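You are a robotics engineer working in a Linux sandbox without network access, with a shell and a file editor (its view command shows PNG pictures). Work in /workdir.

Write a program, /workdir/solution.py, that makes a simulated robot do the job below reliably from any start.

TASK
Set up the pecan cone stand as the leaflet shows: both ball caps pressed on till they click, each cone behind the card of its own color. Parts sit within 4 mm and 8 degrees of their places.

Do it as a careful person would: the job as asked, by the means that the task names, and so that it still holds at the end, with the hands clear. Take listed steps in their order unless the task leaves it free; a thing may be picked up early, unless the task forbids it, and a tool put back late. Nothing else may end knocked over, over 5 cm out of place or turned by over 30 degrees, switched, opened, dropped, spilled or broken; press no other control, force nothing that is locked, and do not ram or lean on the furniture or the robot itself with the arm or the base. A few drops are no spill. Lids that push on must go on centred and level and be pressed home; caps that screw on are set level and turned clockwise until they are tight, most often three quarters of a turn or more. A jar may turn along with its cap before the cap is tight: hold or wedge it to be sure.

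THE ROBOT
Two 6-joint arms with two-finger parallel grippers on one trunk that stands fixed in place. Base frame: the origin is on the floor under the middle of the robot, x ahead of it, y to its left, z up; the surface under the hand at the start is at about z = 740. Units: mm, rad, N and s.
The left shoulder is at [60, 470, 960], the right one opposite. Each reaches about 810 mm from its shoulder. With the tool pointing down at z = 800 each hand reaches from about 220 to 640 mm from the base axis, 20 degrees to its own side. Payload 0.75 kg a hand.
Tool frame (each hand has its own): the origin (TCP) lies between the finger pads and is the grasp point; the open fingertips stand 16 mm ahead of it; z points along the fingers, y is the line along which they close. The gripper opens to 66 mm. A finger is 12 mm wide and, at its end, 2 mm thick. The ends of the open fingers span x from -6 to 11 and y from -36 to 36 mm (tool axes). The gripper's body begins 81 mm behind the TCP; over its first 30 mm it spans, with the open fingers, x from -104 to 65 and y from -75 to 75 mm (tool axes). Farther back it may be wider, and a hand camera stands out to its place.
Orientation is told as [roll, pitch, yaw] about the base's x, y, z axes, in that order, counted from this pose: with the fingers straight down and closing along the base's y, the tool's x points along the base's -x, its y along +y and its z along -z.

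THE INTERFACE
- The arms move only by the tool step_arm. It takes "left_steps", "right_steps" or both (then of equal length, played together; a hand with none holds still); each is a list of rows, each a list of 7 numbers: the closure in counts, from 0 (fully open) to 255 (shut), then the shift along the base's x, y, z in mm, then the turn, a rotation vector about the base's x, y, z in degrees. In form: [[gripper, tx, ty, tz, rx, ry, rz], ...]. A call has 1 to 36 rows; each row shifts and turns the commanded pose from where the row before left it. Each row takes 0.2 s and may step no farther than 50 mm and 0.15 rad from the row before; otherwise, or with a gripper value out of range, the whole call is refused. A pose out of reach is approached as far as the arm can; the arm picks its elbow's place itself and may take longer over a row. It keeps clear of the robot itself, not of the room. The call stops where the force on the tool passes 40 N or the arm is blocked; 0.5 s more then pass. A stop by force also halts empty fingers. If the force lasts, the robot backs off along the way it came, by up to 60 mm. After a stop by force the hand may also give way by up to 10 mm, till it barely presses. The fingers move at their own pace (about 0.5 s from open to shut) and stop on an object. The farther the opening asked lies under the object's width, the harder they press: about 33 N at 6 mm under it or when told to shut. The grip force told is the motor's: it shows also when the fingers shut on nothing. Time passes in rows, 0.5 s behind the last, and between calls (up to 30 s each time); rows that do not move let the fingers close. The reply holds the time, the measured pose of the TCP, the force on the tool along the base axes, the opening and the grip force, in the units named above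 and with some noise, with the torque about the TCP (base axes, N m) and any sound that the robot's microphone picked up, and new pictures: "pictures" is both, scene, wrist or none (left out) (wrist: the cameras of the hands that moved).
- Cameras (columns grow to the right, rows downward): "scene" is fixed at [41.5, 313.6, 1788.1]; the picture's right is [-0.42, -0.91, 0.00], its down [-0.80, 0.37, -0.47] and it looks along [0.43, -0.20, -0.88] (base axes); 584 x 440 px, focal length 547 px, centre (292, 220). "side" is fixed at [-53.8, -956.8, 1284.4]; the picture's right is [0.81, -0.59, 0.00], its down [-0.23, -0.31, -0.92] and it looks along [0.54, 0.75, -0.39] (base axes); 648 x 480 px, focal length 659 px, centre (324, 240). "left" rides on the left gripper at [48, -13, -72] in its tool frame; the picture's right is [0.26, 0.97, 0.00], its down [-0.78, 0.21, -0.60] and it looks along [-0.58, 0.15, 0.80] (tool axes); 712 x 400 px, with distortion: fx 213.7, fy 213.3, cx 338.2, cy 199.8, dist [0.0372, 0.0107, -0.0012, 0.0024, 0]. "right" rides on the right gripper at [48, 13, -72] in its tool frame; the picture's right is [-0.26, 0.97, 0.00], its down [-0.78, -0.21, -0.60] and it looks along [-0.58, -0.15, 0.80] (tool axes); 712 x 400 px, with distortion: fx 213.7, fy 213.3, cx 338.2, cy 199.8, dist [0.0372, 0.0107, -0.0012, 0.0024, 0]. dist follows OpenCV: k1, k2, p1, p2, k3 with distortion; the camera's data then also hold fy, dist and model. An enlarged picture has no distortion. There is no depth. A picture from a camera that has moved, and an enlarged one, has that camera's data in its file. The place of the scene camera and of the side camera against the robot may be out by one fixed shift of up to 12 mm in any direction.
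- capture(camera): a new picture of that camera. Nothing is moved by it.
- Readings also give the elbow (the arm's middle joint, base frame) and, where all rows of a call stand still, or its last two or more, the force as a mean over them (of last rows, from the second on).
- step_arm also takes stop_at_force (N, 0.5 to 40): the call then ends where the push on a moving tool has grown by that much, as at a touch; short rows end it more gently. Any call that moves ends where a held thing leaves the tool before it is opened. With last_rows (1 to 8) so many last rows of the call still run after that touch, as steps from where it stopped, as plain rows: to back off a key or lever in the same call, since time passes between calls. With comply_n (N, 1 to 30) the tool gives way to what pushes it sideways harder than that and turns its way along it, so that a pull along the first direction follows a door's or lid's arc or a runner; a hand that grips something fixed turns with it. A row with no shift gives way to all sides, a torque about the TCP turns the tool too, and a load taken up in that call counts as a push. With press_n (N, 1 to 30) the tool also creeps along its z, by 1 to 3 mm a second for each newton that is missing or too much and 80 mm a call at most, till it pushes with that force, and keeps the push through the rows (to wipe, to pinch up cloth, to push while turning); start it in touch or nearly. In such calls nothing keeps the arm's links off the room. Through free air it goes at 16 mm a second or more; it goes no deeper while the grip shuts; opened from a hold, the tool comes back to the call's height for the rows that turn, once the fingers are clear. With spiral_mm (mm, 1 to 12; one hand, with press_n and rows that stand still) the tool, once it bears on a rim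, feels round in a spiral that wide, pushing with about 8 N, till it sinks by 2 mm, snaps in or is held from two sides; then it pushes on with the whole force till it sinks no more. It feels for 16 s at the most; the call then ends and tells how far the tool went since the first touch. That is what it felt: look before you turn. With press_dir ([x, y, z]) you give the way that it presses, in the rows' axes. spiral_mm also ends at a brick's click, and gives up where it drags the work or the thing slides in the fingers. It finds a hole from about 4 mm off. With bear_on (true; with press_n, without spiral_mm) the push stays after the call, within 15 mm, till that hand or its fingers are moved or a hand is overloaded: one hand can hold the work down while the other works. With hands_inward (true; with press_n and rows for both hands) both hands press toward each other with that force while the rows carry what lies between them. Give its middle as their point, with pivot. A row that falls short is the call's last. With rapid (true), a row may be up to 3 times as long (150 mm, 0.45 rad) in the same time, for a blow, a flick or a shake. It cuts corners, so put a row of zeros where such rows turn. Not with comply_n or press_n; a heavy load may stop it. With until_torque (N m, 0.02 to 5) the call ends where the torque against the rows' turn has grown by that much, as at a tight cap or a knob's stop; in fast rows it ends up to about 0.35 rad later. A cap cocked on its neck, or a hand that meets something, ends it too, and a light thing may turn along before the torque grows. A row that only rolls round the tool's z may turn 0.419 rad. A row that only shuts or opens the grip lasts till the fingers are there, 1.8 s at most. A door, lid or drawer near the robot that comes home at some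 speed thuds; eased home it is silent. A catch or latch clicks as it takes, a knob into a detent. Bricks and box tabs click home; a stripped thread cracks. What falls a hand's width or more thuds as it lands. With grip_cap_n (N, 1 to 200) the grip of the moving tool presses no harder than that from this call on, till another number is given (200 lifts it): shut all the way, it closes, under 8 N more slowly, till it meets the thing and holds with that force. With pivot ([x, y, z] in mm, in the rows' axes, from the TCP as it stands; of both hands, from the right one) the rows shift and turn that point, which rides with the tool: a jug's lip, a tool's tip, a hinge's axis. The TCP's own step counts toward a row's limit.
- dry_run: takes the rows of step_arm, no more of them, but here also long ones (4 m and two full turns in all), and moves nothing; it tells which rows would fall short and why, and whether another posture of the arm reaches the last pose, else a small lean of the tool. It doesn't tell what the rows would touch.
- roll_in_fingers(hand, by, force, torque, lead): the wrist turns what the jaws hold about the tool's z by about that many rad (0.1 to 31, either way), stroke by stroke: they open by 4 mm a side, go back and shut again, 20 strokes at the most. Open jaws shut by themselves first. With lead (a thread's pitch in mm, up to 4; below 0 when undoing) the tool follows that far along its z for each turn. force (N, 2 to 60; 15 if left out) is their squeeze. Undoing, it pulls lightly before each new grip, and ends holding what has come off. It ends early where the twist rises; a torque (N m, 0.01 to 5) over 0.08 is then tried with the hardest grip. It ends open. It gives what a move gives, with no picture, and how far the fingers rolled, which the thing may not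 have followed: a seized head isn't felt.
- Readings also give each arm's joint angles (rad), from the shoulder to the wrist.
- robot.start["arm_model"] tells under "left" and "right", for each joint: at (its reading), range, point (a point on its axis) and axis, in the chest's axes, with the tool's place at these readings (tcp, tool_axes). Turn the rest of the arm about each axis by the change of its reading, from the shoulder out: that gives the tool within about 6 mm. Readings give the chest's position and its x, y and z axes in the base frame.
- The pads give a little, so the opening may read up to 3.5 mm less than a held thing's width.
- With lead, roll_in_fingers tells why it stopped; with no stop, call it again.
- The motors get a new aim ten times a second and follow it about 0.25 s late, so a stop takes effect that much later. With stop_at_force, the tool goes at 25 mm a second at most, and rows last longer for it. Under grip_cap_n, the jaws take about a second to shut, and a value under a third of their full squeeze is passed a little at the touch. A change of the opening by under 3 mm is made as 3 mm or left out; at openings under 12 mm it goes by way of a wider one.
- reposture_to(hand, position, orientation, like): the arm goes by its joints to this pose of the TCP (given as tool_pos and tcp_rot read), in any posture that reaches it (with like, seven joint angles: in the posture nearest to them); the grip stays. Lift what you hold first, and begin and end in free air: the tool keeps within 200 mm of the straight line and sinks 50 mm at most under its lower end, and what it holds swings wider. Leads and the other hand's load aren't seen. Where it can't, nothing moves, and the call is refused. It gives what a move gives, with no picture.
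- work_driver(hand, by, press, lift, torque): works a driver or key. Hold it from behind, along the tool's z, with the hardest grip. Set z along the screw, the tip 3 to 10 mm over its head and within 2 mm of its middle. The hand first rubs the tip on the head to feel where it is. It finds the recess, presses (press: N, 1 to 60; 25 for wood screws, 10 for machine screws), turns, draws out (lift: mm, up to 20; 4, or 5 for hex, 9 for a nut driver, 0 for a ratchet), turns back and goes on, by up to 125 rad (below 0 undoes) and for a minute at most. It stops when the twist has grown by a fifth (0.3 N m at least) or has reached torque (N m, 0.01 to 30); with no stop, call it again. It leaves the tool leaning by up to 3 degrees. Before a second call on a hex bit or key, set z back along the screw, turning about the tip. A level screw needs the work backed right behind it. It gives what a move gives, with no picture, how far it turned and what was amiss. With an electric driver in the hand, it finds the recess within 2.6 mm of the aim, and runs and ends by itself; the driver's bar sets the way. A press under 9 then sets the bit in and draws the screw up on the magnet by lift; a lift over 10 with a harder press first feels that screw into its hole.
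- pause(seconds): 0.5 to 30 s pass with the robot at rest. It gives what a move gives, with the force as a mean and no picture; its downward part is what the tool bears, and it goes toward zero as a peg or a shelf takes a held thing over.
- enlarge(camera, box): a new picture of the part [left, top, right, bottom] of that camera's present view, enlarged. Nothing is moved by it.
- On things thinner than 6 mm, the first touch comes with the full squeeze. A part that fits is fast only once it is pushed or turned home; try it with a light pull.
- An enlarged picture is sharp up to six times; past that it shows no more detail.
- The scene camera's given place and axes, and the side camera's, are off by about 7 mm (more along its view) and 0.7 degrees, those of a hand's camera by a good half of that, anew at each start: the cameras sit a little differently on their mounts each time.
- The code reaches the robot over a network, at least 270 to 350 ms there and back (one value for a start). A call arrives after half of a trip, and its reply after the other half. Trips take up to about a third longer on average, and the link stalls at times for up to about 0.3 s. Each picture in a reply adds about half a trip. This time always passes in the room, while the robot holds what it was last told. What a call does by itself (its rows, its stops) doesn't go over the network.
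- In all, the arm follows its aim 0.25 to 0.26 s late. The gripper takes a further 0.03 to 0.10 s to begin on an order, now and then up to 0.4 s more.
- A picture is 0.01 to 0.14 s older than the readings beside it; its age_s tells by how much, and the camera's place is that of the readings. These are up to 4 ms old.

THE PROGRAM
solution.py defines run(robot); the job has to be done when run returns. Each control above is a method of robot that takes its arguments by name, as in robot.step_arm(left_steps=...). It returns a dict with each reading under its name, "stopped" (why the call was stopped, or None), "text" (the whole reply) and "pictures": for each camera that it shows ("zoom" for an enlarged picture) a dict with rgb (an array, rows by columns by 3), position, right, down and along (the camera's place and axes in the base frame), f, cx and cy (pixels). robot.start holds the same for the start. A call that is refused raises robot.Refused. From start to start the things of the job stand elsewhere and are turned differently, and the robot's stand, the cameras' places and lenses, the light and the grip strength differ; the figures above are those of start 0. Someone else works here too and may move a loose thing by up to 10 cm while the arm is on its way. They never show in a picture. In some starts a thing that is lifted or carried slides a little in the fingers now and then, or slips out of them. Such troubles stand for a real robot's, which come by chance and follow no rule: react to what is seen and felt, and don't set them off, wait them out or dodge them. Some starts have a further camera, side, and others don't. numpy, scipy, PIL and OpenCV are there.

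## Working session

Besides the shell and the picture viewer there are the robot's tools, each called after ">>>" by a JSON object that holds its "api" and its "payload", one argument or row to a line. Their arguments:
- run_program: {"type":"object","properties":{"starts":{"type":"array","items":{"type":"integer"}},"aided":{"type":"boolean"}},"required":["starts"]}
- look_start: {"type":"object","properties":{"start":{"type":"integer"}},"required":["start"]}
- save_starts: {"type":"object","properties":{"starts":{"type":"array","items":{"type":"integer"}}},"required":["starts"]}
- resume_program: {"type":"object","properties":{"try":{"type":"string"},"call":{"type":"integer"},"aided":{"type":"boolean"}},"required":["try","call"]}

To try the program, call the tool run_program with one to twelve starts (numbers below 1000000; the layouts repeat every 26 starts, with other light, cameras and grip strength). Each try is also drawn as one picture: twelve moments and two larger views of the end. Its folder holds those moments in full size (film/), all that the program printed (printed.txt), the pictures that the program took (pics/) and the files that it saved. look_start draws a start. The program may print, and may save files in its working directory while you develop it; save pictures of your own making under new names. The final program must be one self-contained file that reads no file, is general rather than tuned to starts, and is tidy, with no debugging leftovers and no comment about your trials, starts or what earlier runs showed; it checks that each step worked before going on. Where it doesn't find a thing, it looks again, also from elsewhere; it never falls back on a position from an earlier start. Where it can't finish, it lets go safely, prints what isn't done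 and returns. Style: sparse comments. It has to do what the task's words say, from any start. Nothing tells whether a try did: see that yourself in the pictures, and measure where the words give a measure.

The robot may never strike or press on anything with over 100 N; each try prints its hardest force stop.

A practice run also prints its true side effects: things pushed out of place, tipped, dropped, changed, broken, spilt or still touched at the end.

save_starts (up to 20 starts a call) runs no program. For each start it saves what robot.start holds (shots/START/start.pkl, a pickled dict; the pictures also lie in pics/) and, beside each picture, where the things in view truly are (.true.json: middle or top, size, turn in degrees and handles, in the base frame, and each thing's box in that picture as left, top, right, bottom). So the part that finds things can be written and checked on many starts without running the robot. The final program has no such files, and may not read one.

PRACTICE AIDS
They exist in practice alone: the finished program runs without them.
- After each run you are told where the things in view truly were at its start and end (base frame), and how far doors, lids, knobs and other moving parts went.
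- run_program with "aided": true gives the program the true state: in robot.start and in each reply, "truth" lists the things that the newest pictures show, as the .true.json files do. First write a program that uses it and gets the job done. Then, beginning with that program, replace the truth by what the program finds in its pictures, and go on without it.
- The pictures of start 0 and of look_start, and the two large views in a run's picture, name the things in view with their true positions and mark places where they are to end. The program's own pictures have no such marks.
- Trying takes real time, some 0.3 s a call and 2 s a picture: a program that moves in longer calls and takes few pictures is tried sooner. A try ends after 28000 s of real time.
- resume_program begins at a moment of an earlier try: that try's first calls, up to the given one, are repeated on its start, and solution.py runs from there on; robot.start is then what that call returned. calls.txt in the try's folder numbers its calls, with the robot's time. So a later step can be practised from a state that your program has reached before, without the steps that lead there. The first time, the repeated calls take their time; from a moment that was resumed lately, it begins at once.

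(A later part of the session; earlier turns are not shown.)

```bash
cd /workdir && cat src/a_geom.py src/b_shape.py src/g_motion.py; cat dev/t6.py dev/hooks.py
```

```text
import re
from contextlib import suppress
from copy import copy
from functools import cache, cached_property

import cv2
import numpy as np
from scipy.sparse import csr_array
from scipy.sparse.csgraph import dijkstra
from scipy.spatial import ConvexHull
from scipy.spatial.transform import Rotation

# ---------------------------------------------------------------- geometry

X, Y, Z = np.eye(3)
DOWN = np.diag([-1.0, 1.0, -1.0])
rad, deg, norm = np.radians, np.degrees, np.linalg.norm


def rx(a):
    c, s = np.cos(a), np.sin(a)
    return np.array([[1, 0, 0], [0, c, -s], [0, s, c]])


def ry(a):
    c, s = np.cos(a), np.sin(a)
    return np.array([[c, 0, s], [0, 1, 0], [-s, 0, c]])


def rz(a):
    c, s = np.cos(a), np.sin(a)
    return np.array([[c, -s, 0], [s, c, 0], [0, 0, 1]])


def rot(v):
    return cv2.Rodrigues(np.asarray(v, float))[0]


def rotvec(R):
    return Rotation.from_matrix(R).as_rotvec()


def pose(R=None, p=(0, 0, 0)):
    T = np.eye(4)
    if R is not None:
        T[:3, :3] = R
    T[:3, 3] = p
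    return T


def at(x=0.0, y=0.0, z=0.0, yaw=0.0):
    return pose(rz(yaw), (x, y, z))


def raised(T, height):
    return at(z=height) @ T


def backed(T, distance):
    return T @ at(z=-distance)


def inv(T):
    return pose(T[:3, :3].T, -T[:3, :3].T @ T[:3, 3])


def squared_up(T):
    U, _, V = np.linalg.svd(T[:3, :3])
    return pose(U @ V, T[:3, 3])


def apply(T, P):
    return np.asarray(P) @ T[:3, :3].T + T[:3, 3]


def unit(v):
    return v / np.maximum(norm(v, axis=-1, keepdims=True), 1e-12)


def wrap(a):
    return (a + np.pi) % (2 * np.pi) - np.pi


def yaw_of(T):
    return np.arctan2(T[1, 0] - T[0, 1], T[0, 0] + T[1, 1])


def tilt_of(T):
    return np.arccos(np.clip(T[2, 2], -1, 1))


def twist(xi, pivot):
    """The motion that turns by xi[3:] about pivot and shifts by xi[:3]."""
    R = rot(xi[3:])
    return pose(R, pivot + xi[:3] - R @ pivot)


def untwist(M, pivot):
    return np.r_[apply(M, pivot) - pivot, rotvec(M[:3, :3])]


def between(A, B, t):
    R = rot(t * rotvec(B[:3, :3] @ A[:3, :3].T)) @ A[:3, :3]
    return pose(R, A[:3, 3] + t * (B[:3, 3] - A[:3, 3]))


def turn_onto(a, b):
    axis = np.cross(a, b)
    return rot(unit(axis) * np.arctan2(norm(axis), a @ b))


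# ---------------------------------------------------------------- shapes

class Shape:
    """A rigid thing: sampled edges for the cameras, convex solids for hiding and collisions."""

    def __init__(self):
        # edge columns: point, tangent, normal of face one and of face two, spacing, face one is brighter
        self.edges = np.zeros((0, 14))
        # outline columns: point on the axis, radius, slope, spacing
        self.outlines = np.zeros((0, 6))
        self.balls, self.solids, self.corners = [], [], []

    def add(self, P, t, n1, n2, gap, bright):
        rows = np.zeros((len(P), 14))
        rows[:, 0:3], rows[:, 3:6], rows[:, 6:9], rows[:, 9:12] = P, t, n1, n2
        rows[:, 12], rows[:, 13] = gap, bright
        self.edges = np.vstack([self.edges, rows])

    def line(self, a, b, n1, n2, bright=False, gap=1.5):
        a, b = np.array(a, float), np.array(b, float)
        n = max(1, round(norm(b - a) / gap - 0.1))
        self.add(a + np.outer((np.arange(n) + 0.5) / n, b - a), unit(b - a), n1, n2, gap, bright)

    def ring(self, centre, r, wall, face=Z, bright=False):
        n = max(16, round(r * 4 / 8) * 8)
        a = (np.arange(n) + 0.5) * 2 * np.pi / n
        out = np.c_[np.cos(a), np.sin(a), 0 * a]
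        self.add(centre + r * out, np.cross(Z, out), face, wall * out, 2 * np.pi * r / n, bright)

    def rim(self, x, y, z, dx, dy, wall, corner=0.0):
        """The edges of a level rectangle; its walls face out (1) or in (-1)."""
        for n, t, half, length in ((X, Y, dx, dy), (-X, Y, dx, dy), (Y, X, dy, dx), (-Y, X, dy, dx)):
            mid = np.array([x, y, z]) + n * half / 2
            if length > 5:
                reach = t * (length / 2 - corner)
                self.line(mid - reach, mid + reach, Z, wall * n, True)

    def prism(self, outline, thick, frame):
        """The edges of a counter-clockwise outline drawn out along the z of frame."""
        P = np.c_[outline, np.zeros(len(outline))] @ frame.T
        ez = frame[:, 2]
        sides = np.cross(unit(np.roll(P, -1, 0) - P), ez)
        for i, (a, b) in enumerate(zip(P, np.roll(P, -1, 0))):
            for s in (1, -1):
                self.line(a + s * ez * thick / 2, b + s * ez * thick / 2, sides[i], s * ez)
            if thick > 5:
                self.line(a - ez * thick / 2, a + ez * thick / 2, sides[i], sides[i - 1])

    def solid(self, points):
        points = np.array(points, float)
        self.solids.append(np.unique(ConvexHull(points).equations.round(5), axis=0))
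        self.corners.append(points)

    def box(self, xs, ys, zs):
        self.solid([(x, y, z) for x in xs for y in ys for z in zs])

    def turned(self, x, y, z0, r0, z1, r1, drawn=True):
        """An upright cylinder or cone."""
        n = round((z1 - z0) / 1.5 - 0.1)
        t = (np.arange(n) + 0.5) / n
        one = np.ones(n)
        rows = np.c_[x * one, y * one, z0 + t * (z1 - z0), r0 + t * (r1 - r0), one * (r1 - r0) / (z1 - z0), 1.5 * one]
        if drawn:
            self.outlines = np.vstack([self.outlines, rows])
        a = np.arange(10) * np.pi / 5
        self.solid([(x + r * np.cos(b), y + r * np.sin(b), z) for z, r in ((z0, r0), (z1, r1)) for b in a])

    def peg(self, x, y, z0, z1):
        self.turned(x, y, z0, 4.0, z1 - 2, 4.0)
        self.ring(np.array([x, y, z1]), 2.4, 1)

    def seen_from(self, eye):
        """Edge points facing eye: points, tangents, directions into face one, spacings, polarities."""
        E = self.edges
        ray = unit(eye - E[:, :3])
        one, two = (ray * E[:, 6:9]).sum(1), (ray * E[:, 9:12]).sum(1)
        into = np.cross(E[:, 3:6], E[:, 6:9])
        into *= -np.sign((into * E[:, 9:12]).sum(1))[:, None]
        keep = (np.maximum(one, two) > 0.05) & (np.minimum(abs(one), abs(two) + E[:, 13]) > 0.04)
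        parts = [np.c_[E[:, :6], into, E[:, 12], E[:, 13] * (one > 0.1)][keep]]
        O = self.outlines
        if len(O):
            d = eye - O[:, :3]
            cos = (O[:, 3] + O[:, 4] * d[:, 2]) / np.maximum(np.hypot(d[:, 0], d[:, 1]), 1e-6)
            for s in (1, -1):
                a = np.arctan2(d[:, 1], d[:, 0]) + s * np.arccos(np.clip(cos, -1, 1))
                out = np.c_[np.cos(a), np.sin(a), 0 * a]
                rows = np.c_[O[:, :3] + out * O[:, 3:4], unit(Z + out * O[:, 4:5]), -out, O[:, 5], 0 * a]
                parts.append(rows[abs(cos) < 0.9])
        for centre, r in self.balls:
            d = norm(eye - centre)
            w = (eye - centre) / d
            u = unit(np.cross(w, X + 0.31 * Y))
            a = np.arange(48)[:, None] * np.pi / 24
            out = np.cos(a) * u + np.sin(a) * np.cross(w, u)
            P = centre + w * r * r / d + out * r * np.sqrt(max(1 - (r / d) ** 2, 0))
            parts.append(np.c_[P, np.cross(w, out), -out, np.full(48, r * np.pi / 24), np.zeros(48)])
        return np.vstack(parts)

    def bound(self, pitch=5.0):
        P = np.vstack(self.corners)
        self.middle = (P.min(0) + P.max(0)) / 2
        self.radius = norm(P - self.middle, axis=1).max()
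        self.box_half = np.ptp(P, axis=0) / 2
        self.ends = np.outer([0.9, -0.9], self.box_half * (self.box_half > 25) * [1, 1, 0])
        self.wires = np.unique(np.vstack([hull_wires(c, pitch) for c in self.corners]).round(2), axis=0)
        return self


def hull_wires(corners, pitch):
    """Points along the edges of a convex solid."""
    hull = ConvexHull(corners)
    points = [corners]
    for face, plane, neighbours in zip(hull.simplices, hull.equations, hull.neighbors):
        for k, other in enumerate(neighbours):
            a, b = corners[np.sort(np.delete(face, k))]
            if plane[:3] @ hull.equations[other, :3] < 0.999:
                points.append(np.linspace(a, b, int(norm(b - a) / pitch) + 2))
    return np.vstack(points)


def depth_in(shape, P):
    """How far the points lie inside the shape; below zero outside."""
    return np.max([-(P @ S[:, :3].T + S[:, 3]).max(1) for S in shape.solids], axis=0)


def hides(shape, eye, P, grow):
    """Which points the shape hides from eye, all in its own frame."""
    d = P - eye
    along = np.clip(d @ (shape.middle - eye) / (d * d).sum(1), 0, 1)
    near = np.flatnonzero(norm(eye + d * along[:, None] - shape.middle, axis=1) < shape.radius + max(grow, 0))
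    hidden = np.zeros(len(P), bool)
    if len(near):
        d = d[near]
        end = 1 - 1.0 / norm(d, axis=1)
        for S in shape.solids:
            rate = d @ S[:, :3].T + 1e-9
            t = (grow - S[:, :3] @ eye - S[:, 3]) / rate
            enter = np.where(rate < 0, t, 0).max(1)
            leave = np.where(rate > 0, t, 1).min(1)
            hidden[near] |= (enter < np.minimum(leave, end)) & (enter > 0)
    return hidden


def gap(a, b, limit):
    """About the least distance between two things, up to limit; below zero where they overlap."""
    if norm(a.middle - b.middle) > a.shape.radius + b.shape.radius + limit:
        return limit
    for one, other in ((a, b), (b, a)):
        P = apply(inv(other.T) @ one.T, one.shape.wires)
        P = P[(abs(P - other.shape.middle) < other.shape.box_half + max(limit, 0)).all(1)]
        if len(P):
            limit = min(limit, -depth_in(other.shape, P).max())
    return limit


# ---------------------------------------------------------------- getting about

CALIBRATION_VIEWS = (((420, -300, 960), 0, 0, 0), ((430, -250, 960), 90, 0, 0), ((430, -250, 960), -70, 0, 0),
                     ((450, -120, 960), -30, 30, 50), ((330, -120, 950), 50, 0, 0), ((400, -80, 950), 50, 35, 50),
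                     ((300, -100, 950), 140, 20, 50), ((330, -330, 980), 20, 35, 30), ((400, -200, 960), 30, 30, 80),
                     ((380, -150, 980), -20, 15, 0), ((450, -200, 990), 110, 25, 20), ((350, -220, 970), 60, 40, 30))


def pointing(position, yaw=0.0, lean=0.0, toward=0.0):
    """A tool pose: fingers down, turned by yaw, then leaning toward a heading; in degrees."""
    return pose(rot(rz(rad(toward)) @ -Y * rad(lean)) @ rz(rad(yaw)) @ DOWN, position)


def grown_way(start, goal, clear):
    """A way through the joints' space, found by growing a tree of clear moves from either end; or None."""
    rng = np.random.default_rng(0)
    trees = [[start]], [[goal]]
    nearest = lambda tree, q: min(tree, key=lambda way: norm((way[-1] - q) * SWEEP))
    for k in range(1200):
        toward = start + (goal - start) * rng.random(6) + rng.normal(size=6) * 0.45 - [0, 0.4, 0, 0, 0, 0]
        toward = np.clip(toward, LOW + 0.05, HIGH - 0.05)
        way = nearest(trees[k % 2], toward)
        q = way[-1] + (toward - way[-1]) * min(1, rng.uniform(30, 150) / norm((toward - way[-1]) * SWEEP))
        if clear(way[-1], q):
            trees[k % 2].append(way + [q])
            rest = nearest(trees[1 - k % 2], q)
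            if clear(q, rest[-1]):
                way = (way + [q] + rest[::-1])[::-1 if k % 2 else 1]
                short = way[:1]
                while len(way) > 1:
                    way = way[next(i for i in range(len(way) - 1, 0, -1) if i == 1 or clear(way[0], way[i])):]
                    short.append(way[0])
                return short
    return None


class Cell(Scene):
    """The scene, with ways through it for the arms."""

    def __init__(self, robot):
        super().__init__(robot)
        self.table = body(0.0, 0.0, slices(((0, 1200), (-1200, 900), (600, TABLE))), pitch=5000)
        # the robot's own platform, and what lies to both sides of the work
        self.bounds = [body(margin, 0.0, slices(limits), pitch=5000) for margin, limits in (
            (5.0, ((-300, 172), (-700, 700), (600, 835))), (-20.0, ((-300, 1200), (590, 900), (600, 2000))),
            (5.0, ((200, 1200), (-1200, -590), (600, 860))))]
        self.parks = {}

    def other(self, arm):
        return next(a for a in self.arms.values() if a is not arm)

    def room(self, arm, q, width, others, limit, load=None):
        """The least room, beyond their margins, between others and the arm at q with a load (shape and grip)."""
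        T = arm.place(arm.ghosts, q, width)
        moving = arm.ghosts + ([Thing("load", T=T @ load[1], shape=load[0])] if load else [])
        apart = norm(np.array([m.middle for m in moving])[:, None] - [o.middle for o in others], axis=2)
        apart -= np.add.outer([m.shape.radius for m in moving], [o.shape.radius for o in others])
        for i, k in zip(*np.nonzero(apart < limit + 30)):
            margin = moving[i].margin + others[k].margin
            limit = min(limit, gap(moving[i], others[k], limit + margin) - margin)
        return limit

    def obstacles(self, *without):
        return [t for t in self.things if t not in without] + self.bounds + [self.table]

    def above(self, arm, q, height, inward=0):
        """The readings with the tool raised from where it is at q, and drawn in toward the shoulder."""
        T = arm.place(arm.ghosts, q, arm.width)
        T[2, 3] = max(T[2, 3], height)
        toward = unit((shoulder(arm.side) - T[:3, 3]) * [1, 1, 0])
        ways = (arm.solve(pose(p=toward * d) @ T) for d in range(inward, inward + 200, 20))
        return next((way for way in ways if way is not None), q)

    def route(self, arm, goal, apart):
        """Joint readings to pass through on a clear way to goal, or None; there the arms are so far apart."""
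        load = arm.held and (arm.held.shape, arm.grip)
        others = self.obstacles(arm.held) + self.other(arm).bodies
        room = lambda q, limit: self.room(arm, q, arm.width, others, limit, load)
        if self.room(arm, goal, arm.width, self.other(arm).bodies, apart, load) < apart:
            return None
        ends = [(q, room(q, 25)) for q in (arm.q, goal)]

        @cache
        def clear(a, b):
            a, b = np.array(a), np.array(b)
            length, gone = norm((b - a) * SWEEP), 0
            while gone < length:
                q = a + (b - a) * gone / length
                need = min(20, *(min(r - 2, 10) + 0.08 * norm((q - end) * SWEEP) for end, r in ends))
                spare = room(q, need + 40) - need
                if spare < 0:
                    return False
                gone += spare + max(need, 5) * 0.7
            return True

        options = [[arm.q, goal]]
        for height in (830, 880, 930, 990, 1050, 1110):
            a, b = (self.above(arm, q, height) for q in (arm.q, goal))
            for inward in (0, 100, 200):
                via = [self.above(arm, q, height, inward) for q in (arm.q, goal)]
                options += [[arm.q, via[0], goal], [arm.q, via[1], goal], [arm.q, *via, goal], [arm.q, a, *via, b, goal]]
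        for option in sorted(options, key=lambda o: norm(np.diff(o, axis=0) * SWEEP, axis=1).sum()):
            if all(clear(tuple(a), tuple(b)) for a, b in zip(option, option[1:])):
                return option
        return grown_way(arm.q, goal, lambda a, b: clear(tuple(a), tuple(b))) if apart < 10 else None

    def travel(self, arm, T, giving_way=True):
        """Takes the tool to T by a clear way; the other arm makes room if it has to."""
        if not arm.aim_known:
            arm.reset_aim()
        far = norm(T[:3, 3] - arm.T[:3, 3]) > 80
        if far:
            arm.bias = np.zeros(6)
            arm.update()
        goal = arm.solve(T)
        if goal is None:
            raise Trouble(f"out of the {arm.name} arm's reach")
        route = self.route(arm, goal, 30 if giving_way else 2)
        if route is None and giving_way:
            self.park(self.other(arm))
            route = self.route(arm, goal, 2)
        if route is None:
            raise Trouble(f"no clear way for the {arm.name} arm")
        arm.sweep(route)
        if far:
            arm.reset_aim()

    def park(self, arm):
        self.travel(arm, self.parks[arm.name], giving_way=False)

    def parking_places(self, arm):
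        """Poses out of the way, those first that hide least of the table from the fixed cameras."""
        P = WORK_MIDDLE + np.c_[np.mgrid[-280:281:40, -480:481:40].reshape(2, -1).T, np.zeros(15 * 25)]
        places = []
        for heading in (-70, -40, -10, 20, 50) if arm.side > 0 else (-5, -25, -45):
            T = pointing(shoulder(arm.side) + rz(rad(heading)) @ [270, 0, 110], heading)
            arm.place(arm.ghosts, arm.solve(T), OPEN)
            hidden = sum((~in_sight(eye[:3, 3], P, arm.ghosts)).mean() * (1 if name == "scene" else 0.3)
                         for name, eye in self.fixed.items())
            places.append((hidden + 0.0002 * arm.side * heading, T))
        return [T for _, T in sorted(places, key=lambda place: place[0])]

    def overview(self, camera):
        views = [self.snap(camera, round_about(np.array([500, y, TABLE]), (260, 200))) for y in (300, 20, -270)]
        for view in views:
            view.doubt = (12.0, 0.5)
        return views

    def survey(self):
        """Finds the kit, and calibrates the cameras and the arms on it."""
        places = {name: self.parking_places(arm) for name, arm in self.arms.items()}
        views = []
        for turn in (1, 0):
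            self.parks = {name: some[0 if turn else -1] for name, some in places.items()}
            for name, arm in self.arms.items():
                self.travel(arm, self.parks[name])
            views += self.overview("scene")
            self.gather(views[-3:])
            if len(self.lost) < 4:
                break
        if len(self.lost) > 9:
            raise Trouble("the kit isn't to be seen")
        self.parks = {name: some[0] for name, some in places.items()}
        views = self.calibrate(views)
        self.find_edge(views)
        for thing in [t for t in self.things if t.on is None]:
            traces = [Trace(view, self.family(thing), self.things) for view in views]
            if max(quality([trace], thing) * (len(trace) > 10) for trace in traces) < 0.6 or support(traces) < 0.4:
                self.lose(thing)
        self.gather(views)
        self.look_about()
        return True

    def look_about(self):
        """Searches the table for lost parts with the hands' cameras, first where such a part last was."""
        wanted = lambda: [group[0] for group in self.lost if group[0].kind != "leaflet"]
        spots = [np.array([x, y, TABLE]) for x in (340, 520, 700) for y in (-390, -130, 130, 390)]
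        while wanted() and spots:
            spot = spots.pop(np.argmin([norm(spot - wanted()[0].middle) for spot in spots]))
            arm = self.arms["left" if spot[1] > 0 else "right"]
            ahead = unit((spot - shoulder(arm.side)) * [1, 1, 0])
            heading = deg(np.arctan2(ahead[1], ahead[0]))
            lean = np.clip((norm(spot - shoulder(arm.side)) - 420) / 10, 0, 30)
            with suppress(Trouble):
                self.travel(arm, pointing(spot - (40 + 5 * lean) * ahead + 240 * Z, heading, lean, heading))
                self.gather([self.snap(arm.name, round_about(spot, 150))], spot, (160, 190))

    def calibrate(self, views):
        fits = {name: Calibration(arm) for name, arm in self.arms.items()}
        freedoms = [*fits.values(), Freedom(self.things, sliding(15, 0.8), WORK_MIDDLE)]
        freedoms += [self.freedom(thing, 5) for thing in self.things if thing.on is None]
        marks = [t for t in self.things if t.kind != "leaflet"]
        freedoms.append(Freedom(views, spread(9, 0.7), views[0].eye))
        traces = [Trace(view, marks) for view in views]
        doubt = refine(traces, freedoms, (5, 4, 3))
        for k, (name, arm) in enumerate(self.arms.items()):
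            fit, own = fits[name], slice(k * len(ERRORS), (k + 1) * len(ERRORS))
            for (x, y, z), yaw, lean, toward in CALIBRATION_VIEWS:
                if len(fit.readings) == 8:
                    break
                try:
                    self.travel(arm, pointing((x, y if arm.side > 0 else 80 - y, z), arm.side * yaw, lean, arm.side * toward))
                except Trouble:
                    continue
                view = self.snap(name, apply(self.lens(name).T, [(-100, -93, 100), (110, 30, 100)]))
                J, expected = fit.slopes(arm.q), view.T
                S = J @ doubt[own, own] @ J.T + spread(2.5, 0.5) ** 2 + spread((12, 12, 0), 0) ** 2 * (not fit.readings)
                free = Freedom([view] + view.screens, 1.3 * np.linalg.cholesky(S), view.eye)
                search([Trace(view, marks)], free, 1500)
                trace = Trace(view, marks)
                refine([trace], [free], (5, 4, 3, 2))
                if support([trace]) > 0.55:
                    eye = expected[:3, 3]
                    freedoms.append(Freedom([view], spread(0.4, 0.08), eye, untwist(view.T @ inv(expected), eye)))
                    fit.readings[view] = arm.q
                    traces.append(trace)
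                    doubt = refine(traces, freedoms, (3, 2))
            self.park(arm)
            if len(fit.readings) < 5:
                raise Trouble(f"the {name} arm couldn't be calibrated")
        for camera in self.fixed.keys() - {"scene"}:
            some = [Trace(view, marks) for view in self.overview(camera)]
            free = Freedom([trace.view for trace in some], spread(10, 0.7), self.fixed[camera][:3, 3])
            search(some, free, 1500)
            refine(some, [free], (5, 4, 3, 2))
            if support(some) > 0.6:
                freedoms.append(free)
                traces += some
        views = [trace.view for trace in traces]
        refine([Trace(view, marks) for view in views], freedoms, (3, 2, 2))
        self.fixed = {view.camera: view.T for view in views if view.camera in self.fixed}
        return views
import hooks,os,traceback
from hooks import say
_run=run
def run(robot):
    robot=hooks.install(globals(),robot); hooks.trace(globals())
    cfg={}; exec(open('/workdir/dev/cfg.py').read(),cfg)
    for name in ('survey','bring_base','fill','inspect'):
        def wrapped(self,*a,f=getattr(Job,name),name=name):
            r=f(self,*a); hooks.checkpoint(self,a[0].name if a else name); return r
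        setattr(Job,name,wrapped)
    init=Job.__init__
    def init2(self,robot):
        init(self,robot)
        if cfg.get('ONLY'):
            every=self.places; only=[p for p in every if any(w in p.name for w in cfg['ONLY'])]; fill=self.fill
            self.fill=lambda p: fill(p) if p in only else True
            self.inspect=lambda: True
    Job.__init__=init2
    try: _run(robot)
    except Exception: say(traceback.format_exc()); print('CRASH',traceback.format_exc()[-200:])
"""development hooks: logging, overlays, checkpoints"""
import pickle,time,os,cv2,numpy as np
from logr import Log
from viz import draw,sheet
class Ctx: n=0; t0=time.time(); c0=time.process_time(); log=None
def wire(im,v,things,col,s=1):
    for t in things:
        for c in t.shape.corners:
            uv,d=v.project(c@t.T[:3,:3].T+t.T[:3,3])
            if d.min()>3:
                h=cv2.convexHull(((uv+.5)*s-.5).astype(np.float32))[:,0]; cv2.polylines(im,[np.round(h*16).astype(np.int32)],True,col,1,cv2.LINE_AA,4)
def say(*a):
    with open('dev.txt','a') as f: print(f'[{Ctx.log.n if Ctx.log else 0}]',*a,file=f)
def install(G,robot):
    Ctx.log=robot=Log(robot); np.set_printoptions(precision=2,suppress=True,linewidth=200)
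    Scene,Trace=G['Scene'],G['Trace']; fit=Scene.fit
    def fit2(self,views,focus):
        Ctx.n+=1; T0={t:t.T.copy() for t in focus}; t0=time.process_time()
        out=fit(self,views,focus); ims=[]
        for v in views:
            ims.append(draw([Trace(v,self.things,most=900)],1))
        os.makedirs('looks',exist_ok=True); sheet(ims,f'looks/{Ctx.n:03d}.jpg',len(ims))
        msg=[]
        for t,q in zip(focus,out):
            xi=G['untwist'](t.T@G['inv'](T0[t]),T0[t][:3,3]); msg.append(f'{t} {q:.2f} d{xi[:3].round(1)} {np.degrees(xi[3:]).round(1)}')
        say(f'look{Ctx.n}',','.join(f"{v.camera}{G['support']([Trace(v,self.things)]):.2f}" for v in views),' | '.join(msg),*[f'{n[0]}b{a.bias[:3].round(1)}{np.degrees(np.linalg.norm(a.bias[3:])):.2f}' for n,a in self.arms.items() if any(v.camera==n for v in views)],f'{time.process_time()-t0:.1f}s')
        return out
    Scene.fit=fit2
    return robot

class P(pickle.Pickler):
    def persistent_id(s,o):
        G=Ctx.G
        if o is Ctx.log: return ('robot',)
        if isinstance(o,type) and G.get(o.__name__) is o and o.__module__==G['Thing'].__module__: return ('class',o.__name__)
        if isinstance(o,G['Shape']):
            for k,v in G['SHAPES'].items():
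                if v is o: return ('shape',k)
class U(pickle.Unpickler):
    def persistent_load(s,p): return Ctx.log if p[0]=='robot' else Ctx.G[p[1]] if p[0]=='class' else Ctx.G['SHAPES'][p[1]]
def checkpoint(job,what=''):
    os.makedirs('ck',exist_ok=True); lenses=job.lenses
    for l in lenses.values():
        for a in ('rgb','smooth','distances','paints'): l.__dict__.pop(a,None)
    keep={k:job.__dict__.pop(k) for k in ('fill','inspect') if k in job.__dict__}
    with open(f'ck/{Ctx.log.n}.pkl','wb') as f: P(f).dump(job)
    job.__dict__.update(keep)
    r=Ctx.log.lastmove; np.save(f'ck/{Ctx.log.n}.npy',np.r_[r['left_tool_pos'],r['right_tool_pos'],r['left_tcp_rot'],r['right_tcp_rot'],r['time_s']/300])
    say('CHECKPOINT',what,f'wall {time.time()-Ctx.t0:.0f}s')
def restore(path=None):
    import glob
    if path is None:
        r=Ctx.log.start; sig=np.r_[r['left_tool_pos'],r['right_tool_pos'],r['left_tcp_rot'],r['right_tcp_rot'],r['time_s']/300]
        d,path=min((np.linalg.norm(np.load(f)-sig),f[:-3]+'pkl') for f in glob.glob('/workdir/runs/*/ck/*.npy')); say('resume',path,d)
    Ctx.log.n=int(os.path.basename(path)[:-4])
    with open(path,'rb') as f: job=U(f).load()
    if '/022_' in path:
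        for a in job.arms.values(): a.trail=np.zeros((2,6))
    G=Ctx.G
    job.__dict__.setdefault('setbacks',[])
    if not hasattr(job,'lost'):
        job.lost=[]; job.troubles=0
        for t in job.things: t.rests=G['RESTS'].get(t.kind,[(np.eye(4),360)])
        for a in job.arms.values(): a.least_width=0; a.snapped=False
    return job
def trace(G):
    """log the skills"""
    Ctx.G=G; Job,Arm=G['Job'],G['Arm']
    def wrap(cls,name,before=None,after=None):
        f=getattr(cls,name)
        def g(self,*a,**k):
            if before: say(name,before(self,*a,**k))
            r=f(self,*a,**k)
            if after: say(name,after(self,r,*a,**k))
            return r
        setattr(cls,name,g)
    lean=lambda T:f'{np.degrees(np.arccos(-T[2,2])):.0f}'
    wrap(Job,'grasp',lambda s,arm,t,h,*a:f'{arm.name} {t} at {t.T[:3,3].round(0)} lean {lean(t.T@h)}')
    wrap(Job,'recover',lambda s:'...',lambda s,r:f'lost {[str(g[0]) for g in s.lost]}')
    wrap(Job,'review',None,lambda s,r,*a:f'{[(str(t),t.middle.round(0).tolist(),t in s.things) for t in r]}')
    wrap(G['Place'],'holds',None,lambda s,r,t,*a:f'{r} {s.name} off {(G["apply"](G["inv"](s.goal()),t.middle)-t.shape.middle).round(1)} tilt {np.degrees(G["tilt_of"](t.T)):.1f}')
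    def tr(self,*a): say('TROUBLE',*a); Exception.__init__(self,*a)
    G['Trouble'].__init__=tr
    wrap(Job,'lay',lambda s,arm,T:f'{T[:3,3].round(0)}')
    wrap(Job,'put_up',lambda s,arm,p:f'{arm.name} {p.name}')
    wrap(Job,'slide',lambda s,t,way:f'{t} {len(way)} to {way[-1][:2,3].round(0)} {np.degrees(G["yaw_of"](way[-1])):.0f}')
    wrap(Arm,'set_fingers',None,lambda s,r,w,*a:f'{w} -> {s.width}')
    wrap(Arm,'push',None,lambda s,r,*f:f'{f} at {s.T[:3,3].round(1)} F {Ctx.log.last[s.name+"_contact_force"]} w {s.width} {"SNAP" if s.snapped else ""}')
    wrap(Arm,'move',None,lambda s,r,*p,**k:f'miss {s.miss(p[-1],[G["TIP"]])[0].round(1)} {np.degrees(G["rotvec"](p[-1][:3,:3]@s.T[:3,:3].T)).round(1)} z {s.T[2,3]:.1f} F {Ctx.log.last[s.name+"_contact_force"]}')
    wrap(Arm,'descend',None,lambda s,r,T,*g:f'miss {s.miss(T,[G["TIP"]])[0].round(1)} {np.degrees(G["rotvec"](T[:3,:3]@s.T[:3,:3].T)).round(1)} z {s.T[2,3]:.1f} way {s.way.round(1)}')
```

```bash
cd /workdir && ls runs | tail -5; grep -n "left sign post" -A70 runs/031_start60/dev.txt | grep -v "descend\|^ " | cut -c1-200 | head -60
```

```text
030_start37
031_start26
031_start55
031_start57
031_start60
329:[486] put_up right left sign post
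330-[493] look55 right0.61,scene0.73,side0.71 post 0.59 d[-2.2 -3.2  2.1] [-0.8  0.4 -0.1] | base 0.65 d[0.1 0.2 0. ] [-0.   0.  -0.1] rb[-3.8 -4.3  2.4]0.68 1.5s
332-[497] look56 right0.54,scene0.77,side0.77 post 0.61 d[ 0.6  0.8 -0.7] [ 0.2 -0.3 -0.2] | base 0.65 d[0.4 0.7 0. ] [ 0.  -0.   0.1] rb[-3.1 -2.9  1.3]0.54 1.4s
334-[499] move miss [-1.1 -2.4 -5.3] [-1.1  0.3  0. ] z 949.1 F [4.5, 9.2, 9.6]
335-[500] move miss [ 0.5 -0.8 -1. ] [ 0.1  0.2 -0.4] z 956.8 F [1.8, 5.5, -4.0]
339-[504] move miss [-0.  -2.5 -5.1] [-0.8  0.2 -0.2] z 948.9 F [3.4, 6.3, 9.0]
340-[505] move miss [ 0.5 -1.6 -1. ] [-0.2  0.2 -0.4] z 956.8 F [4.9, 7.3, -2.7]
342-[507] move miss [-0.7 -2.8 -5.2] [-0.6  0.4 -0.1] z 949.0 F [3.0, 4.5, 8.2]
343-[508] move miss [ 1.8 -0.9  1.2] [ 0.  -0.1 -0.5] z 954.6 F [2.0, 3.3, -5.0]
345-[512] look57 right0.64,scene0.76,side0.80 post 0.66 d[-1.9 -6.3  2.2] [-5.4  2.7  0.1] | base 0.70 d[-0.1 -0.2  0. ] [-0.  0.  0.] rb[-1.8 -3.3  2.7]0.53 1.5s
348-[515] move miss [-0.9 -1.9 -7.2] [-0.9  0.3 -0.2] z 950.1 F [0.7, 2.8, 9.1]
349-[516] move miss [ 0.7 -1.2  0.7] [-0.   0.1 -0.2] z 955.4 F [1.4, 3.4, -5.4]
352-[519] move miss [-0.3 -1.6 -7.1] [-0.7  0.6 -0. ] z 950.0 F [-2.9, -6.3, 5.0]
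353-[520] move miss [ 0.8 -0.4  0.9] [-0.  -0.1  0. ] z 955.1 F [1.4, 3.4, -5.6]
356-[523] move miss [-0.4 -2.  -6.9] [-0.9  0.3  0. ] z 949.8 F [0.8, 2.1, 8.0]
357-[524] move miss [ 0.6 -0.3  0.9] [-0.  -0.1 -0.2] z 954.9 F [-0.1, 2.8, -4.4]
359-[528] look58 right0.62,scene0.76,side0.79 post 0.65 d[-0.9 -2.7  0.2] [-2.5  0.8 -0. ] | base 0.70 d[-0.   0.2  0. ] [ 0.  -0.  -0.1] rb[-1.5 -2.3  2.2]0.52 1.5s
361-[530] move miss [ 0.5 -2.6 -7.4] [-0.9  0.2 -0.2] z 949.5 F [1.0, 1.9, 8.4]
362-[531] move miss [ 1. -2.  0.] [-0.3 -0.2 -0.1] z 955.4 F [1.0, 2.1, -5.5]
364-[533] move miss [-0.2 -1.2 -7.3] [-0.8  0.2 -0.3] z 949.4 F [-4.1, -10.4, 5.0]
365-[534] move miss [ 0.1 -1.3  0.2] [ 0.  -0.1 -0. ] z 955.2 F [1.5, 2.5, -5.7]
367-[536] move miss [-0.6 -2.2 -7.1] [-0.8  0.3 -0. ] z 949.3 F [0.6, 2.1, 8.2]
368-[537] move miss [ 1.3 -1.4  0.7] [-0.1 -0.1 -0.6] z 954.6 F [1.3, 2.9, -6.2]
370-[541] look59 right0.61,scene0.77,side0.79 post 0.67 d[-0.8 -2.2 -0.1] [-2.2  0.8  0.1] | base 0.70 d[0.  0.1 0. ] [ 0.  -0.   0.1] rb[-1.5 -2.2  2. ]0.42 1.4s
372-[543] move miss [-0.2 -1.6 -7.1] [-0.6  0.4 -0.1] z 949.1 F [-0.5, -0.6, 7.4]
373-[544] move miss [ 0.4 -1.1  0.2] [-0.  -0.1  0. ] z 954.9 F [1.7, 3.5, -5.4]
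375-[546] move miss [-0.2 -3.6 -6.7] [-0.9  0.5 -0.1] z 948.6 F [3.2, 5.3, 8.0]
376-[547] move miss [-0.1 -1.2  0.8] [-0.1  0.   0. ] z 953.8 F [0.8, 2.1, -5.9]
378-[549] move miss [ 0.3 -1.2 -6. ] [-0.6  0.1  0.1] z 948.0 F [-2.8, -5.3, 4.7]
379-[550] move miss [ 0.6 -1.1  0.4] [ 0.1 -0.2 -0.1] z 953.6 F [1.3, 2.2, -5.3]
381-[554] look60 right0.62,scene0.82,side0.78 post 0.70 d[-1.2 -2.9  0.4] [-2.8  1.5  0.1] | base 0.71 d[ 0.  -0.3  0. ] [-0.  0. -0.] rb[-1.2 -2.4  2.4]0.62 1.3s
383-[556] move miss [ 0.2 -2.  -7.6] [-0.7  0.5 -0.3] z 949.3 F [-0.8, -2.1, 7.3]
384-[557] move miss [ 0.  -1.5 -0.4] [-0.2  0.2 -0.1] z 955.7 F [2.9, 3.7, -5.3]
386-[559] move miss [ 0.4 -1.5 -7.4] [-0.6  0.4 -0.3] z 949.1 F [-2.6, -4.1, 8.0]
387-[560] move miss [ 0.5 -1.9  1.3] [-0.1  0.1 -0.3] z 953.8 F [1.0, 3.0, -5.2]
389-[562] move miss [ 0.  -2.9 -7.1] [-0.8  0.5 -0.2] z 948.8 F [2.5, 4.6, 9.6]
390-[563] move miss [-0.3 -0.9  0.1] [ 0.2  0.  -0.1] z 954.7 F [2.0, 2.9, -5.2]
392-[567] look61 right0.63,scene0.84,side0.89 post 0.89 d[ 1.1 -1.1 -0.3] [-0.9  0.2 -0.1] | base 0.74 d[-0.3  0.   0. ] [ 0. -0.  0.] rb[ 0.8 -1.1  1.4]0.59 1.3s
394-[569] move miss [-1.  -1.7 -5.9] [-0.6  0.1  0.2] z 947.0 F [-0.5, -1.4, 6.6]
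395-[570] move miss [ 0.1 -1.4 -0.1] [-0.2 -0.  -0.1] z 953.3 F [2.2, 4.0, -5.6]
398-[573] move miss [-0.2 -0.8 -5.9] [-0.2  0.3  0.1] z 947.0 F [-2.2, -5.3, 6.1]
399-[574] move miss [-0.9 -2.3 -3.1] [-0.1  0.5  0. ] z 956.3 F [5.1, 9.8, -3.0]
--
407:[588] put_up right left sign post
408-[593] look62 right0.78,scene0.81,side0.88 post 0.92 d[ 0.5  0.3 -0.1] [-0.3 -0.  -0.2] | base 0.77 d[-0.2 -0.1  0. ] [ 0. -0. -0.] rb[ 0.5  0.1 -0.1]0.33 1.3s
410-[597] look63 right0.77,scene0.80,side0.87 post 0.87 d[ 0.1  0.5 -0.4] [0.2 0.1 0. ] | base 0.76 d[-0.1 -0.3  0. ] [-0.  0.  0.] rb[ 0.7  0.5 -0.4]0.43 1.2s
414-[601] move miss [ 0.1 -0.8 -1.8] [-0.2 -0.  -0.1] z 943.2 F [0.8, 0.2, 3.8]
415-[602] move miss [ 0.3 -0.7 -1.9] [-0.2  0.1  0. ] z 935.3 F [0.5, -0.1, 3.0]
416-[603] push (4, 4, 4, 0, 0) at [334.8 112.9 934.9] F [1.9, 2.3, 3.9] w 16.5 
417-[606] look64 right0.81,scene0.79,side0.87 post 0.91 d[0.2 0.2 0.8] [-0.   0.1  0.1] | base 0.80 d[-0.3 -0.  -0. ] [ 0.  -0.  -0.1] rb[1.1 0.9 0.4]0.30 1.2s
418:[606] holds True left sign post off [0.3 0.5 0.2] tilt 0.2
419-[607] set_fingers 32 -> 32.5
420-[608] move miss [-0.3 -0.9 -0.9] [ 0.   0.1 -0.1] z 976.6 F [3.9, 4.9, -4.9]
421-[611] look65 right0.87,scene0.83,side0.88 post 0.88 d[-0.2 -0.4  0.3] [ 0.4 -0.2 -0.2] rb[1.2 0.1 0.6]0.12 0.4s
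422:[611] holds True left sign post off [-0.1 -1.1  0.7] tilt 0.5
423:[611] CHECKPOINT left sign post wall 1001s
424-[611] grasp right post at [ 526. -292.  746.] lean 30
425-[612] set_fingers 32 -> 32.5
426-[615] look66 right0.51 post 0.85 d[ 1.4 -2.   0. ] [-0.  -0.  -0.2] rb[-0.2 -1.4 -1.7]0.46 0.1s
427-[617] review [('sign', [614.0, -271.0, 762.0], True)]
```

View /workdir/runs/031_start60/looks/055.jpg

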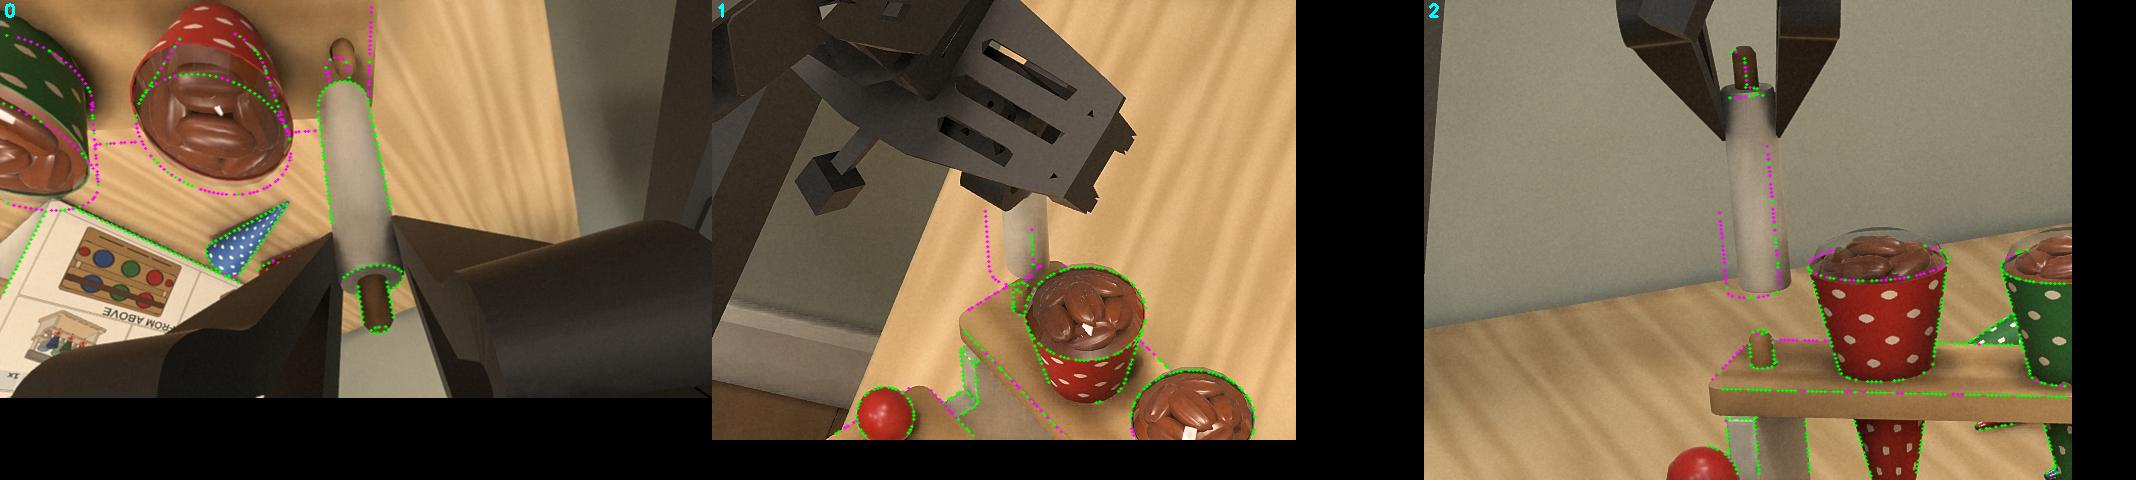

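View /workdir/runs/031_start60/looks/062.jpg

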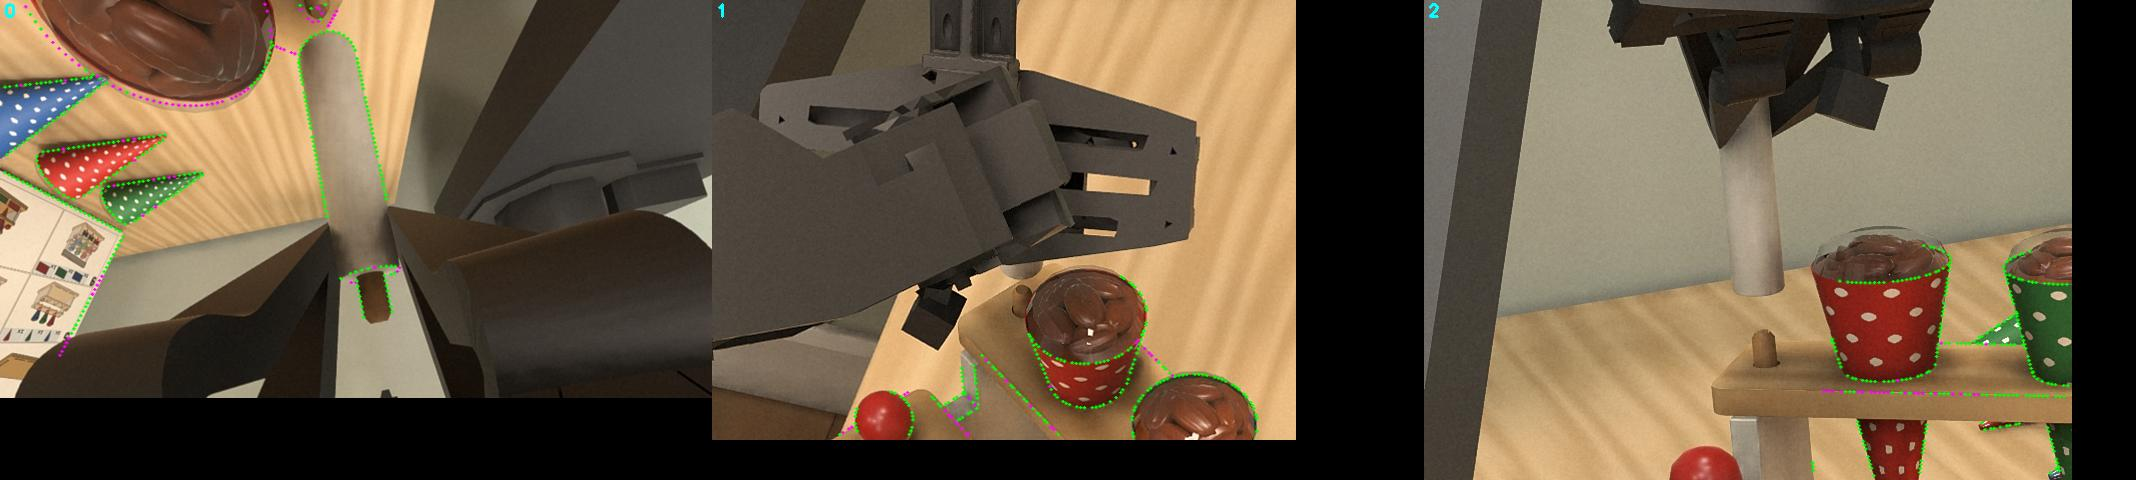

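```bash
cd /workdir && cat /tmp/o1.py; cat dev/ckload.py dev/logr.py dev/lib.py; sed -n 315,332p runs/031_start60/dev.txt | cut -c1-220
```

```text
import sys; sys.path.insert(0,'/workdir/dev')
from lib import *; from ckload import ck; from logr import load,pic
def fixup(j):
    for t in j.things: t.__dict__.setdefault('fast',False); t.__dict__.setdefault('tones',[])
    return j
def view(j,L,i):
    n,kw,r=L[i]; assert n=='enlarge'; cam=kw['camera']
    v=View(pic(r['pictures']['zoom']),cam)
    if cam in j.arms: j.arms[cam].stand_at(v.T@inv(j.arms[cam].mount))
    v.T,v.screens=j.lens(cam).T,[copy(p) for p in j.screens()]
    return v
if __name__=='__main__':
    run='030_start37'; L=load(f'runs/{run}/log.pkl')
    for sw in (0,1):
        j=fixup(ck(globals(),run,312)); a=j.arms['right']; a.bias[:]=0; a.width=36.3
        cap=[t for t in j.all('cap') if t.on is None][0]; cap.T=at(329,-365,740)
        if not sw: m=Swell.motion; Swell.motion=lambda s,t: 0*m(s,t)
        else: Swell.motion=m
        print(j.fit([view(j,L,346)],{cap:5}),cap.T[:3,3],a.bias[:3])
    # card clearance
    j=fixup(ck(globals(),'030_start27',712))
    for place in j.places[-3:]:
        card=j.all('card',place.paint)[0]
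        place.entry=lambda p=place: Place.entry(p)
        g=Grips("card", Y, 2, 14, 25, [((0, 0, 35), 0)], both_ways(30, 10))
        c,arm,hold,_=j.direct(j.stances(card,[card.T]),j.stances(card,[place.entry()],15))
        others=j.obstacles(card)[:-1]
        grip=inv(hold); pried=grip@twist(np.r_[0,0,0,-CARD_PRY*X],apply(hold,TIP))
        end=raised(place.entry(),-1)@pose(rx(-CARD_PRY))@inv(pried)
        print(place.name,round(c,2),arm.name,'lean',deg(np.arccos(-hold[2,2])).round(),[round(j.room(arm,arm.solve(T),14,others,20),1) for T in (place.entry()@hold,end,raised(end,10),raised(end,25))])
import sys; sys.path.insert(0,'/workdir/dev')
import hooks,numpy as np
np.set_printoptions(precision=2,suppress=True,linewidth=200)
def ck(G,run,n,robot=None):
    class L: pass
    hooks.Ctx.G=G; hooks.Ctx.log=robot or L()
    import pickle
    class U(hooks.U):
        def find_class(s,m,name): return G[name] if m.startswith('<') else super().find_class(m,name)
    with open(f'/workdir/runs/{run}/ck/{n}.pkl','rb') as f: job=U(f).load()
    job.__dict__.setdefault('setbacks',[])
    return job
import pickle,time,numpy as np,cv2
class Log:
    """wraps the robot and records each call"""
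    def __init__(s,robot,name='log.pkl'):
        s.r=robot; s.f=open(name,'wb'); s.Refused=robot.Refused; s.start=robot.start; s.n=0; s.lastmove=s.last=robot.start; s.put('start',{},robot.start)
    def put(s,name,kw,r,note=None):
        r=dict(r); pics={}
        for c,p in (r.get('pictures') or {}).items():
            p=dict(p); p['png']=cv2.imencode('.png',p.pop('rgb'))[1]; pics[c]=p
        r['pictures']=pics
        pickle.dump((name,kw,r),s.f); s.f.flush()
    def note(s,**kw):
        pickle.dump(('note',kw,{}),s.f); s.f.flush()
    def __getattr__(s,name):
        def call(**kw):
            r=getattr(s.r,name)(**kw); s.n+=1; s.put(name,kw,r); s.last=r
            if 'left_tool_pos' in r: s.lastmove=r
            odd=[l for l in r.get('text','').split('\n') if l and not l.startswith(('time_s','left_','right_','chest','left j','right j'))]
            if name!='enlarge' and (odd or r.get('stopped')):
                with open('dev.txt','a') as f: print(f'[{s.n}] !!',r.get('stopped'),odd,file=f)
            return r
        return call
def load(path):
    out=[]
    with open(path,'rb') as f:
        while True:
            try: n,kw,r=pickle.load(f)
            except Exception: break
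            out.append((n,kw,r))
    return out
def pic(p):
    p=dict(p); p['rgb']=cv2.imdecode(p['png'],1); return p
import glob,os
_src=''.join(open(f).read() for f in sorted(glob.glob('/workdir/src/[a-z]_*.py')))
os.makedirs('/tmp/libsrc',exist_ok=True); _p=f'/tmp/libsrc/s{os.getpid()}.py'; open(_p,'w').write(_src)
exec(compile(_src,_p,'exec'))
np.set_printoptions(precision=2,suppress=True,linewidth=200)
[471] move miss [-1.7  1.3 -1.1] [0.1 0.2 0.1] z 945.5 F [0.2, 0.5, -6.4]
[474] look53 left0.71,scene0.88,side0.81 red cone 0.83 d[ 0.8  0.6 -4. ] [ 0.5 -0.2  0.3] lb[ 1.5  0.7 -2.1]0.94 1.7s
[474] holds True red back cone off [ 0.1  0.3 -1.8] tilt 0.7
[474] CHECKPOINT red back cone wall 771s
[474] grasp right post at [ 442. -294.  746.] lean 30
[475] set_fingers 32 -> 31.9
[478] look54 right0.83 post 0.86 d[ 0.2 -0.2  0. ] [-0.  0. -0.] rb[-3.1  0.8 -2.7]0.51 0.7s
[480] review []
[481] descend miss [ 1.1 -1.6 -0.1] [-0.1  0.1  0.2] z 857.4 way [ 1.  1.  1.  1. -1. -1.]
[482] descend miss [-0.1  0.7  0. ] [ 0.2  0.1 -0.3] z 857.3 way [ 1.  1.  1.  1. -1. -1.]
[483] move miss [ 0.1 -0.4 -0.6] [-0.  -0.2 -0.4] z 817.9 F [0.5, -1.1, 3.4]
[484] set_fingers 0 -> 16.5
[485] move miss [-0.5 -0.1  0.3] [-0.1 -0.1 -0.1] z 830.0 F [-0.2, 1.3, -7.4]
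[486] move miss [-0.5 -0.3  0.3] [ 0.1  0.  -0.2] z 859.7 F [1.0, -0.7, -6.3]
[486] put_up right left sign post
[493] look55 right0.61,scene0.73,side0.71 post 0.59 d[-2.2 -3.2  2.1] [-0.8  0.4 -0.1] | base 0.65 d[0.1 0.2 0. ] [-0.   0.  -0.1] rb[-3.8 -4.3  2.4]0.68 1.5s
[494] descend miss [0.  0.8 2.5] [ 0.5 -0.2  0.2] z 950.9 way [ 1.  1.  1.  1. -1. -1.]
[497] look56 right0.54,scene0.77,side0.77 post 0.61 d[ 0.6  0.8 -0.7] [ 0.2 -0.3 -0.2] | base 0.65 d[0.4 0.7 0. ] [ 0.  -0.   0.1] rb[-3.1 -2.9  1.3]0.54 1.4s
```

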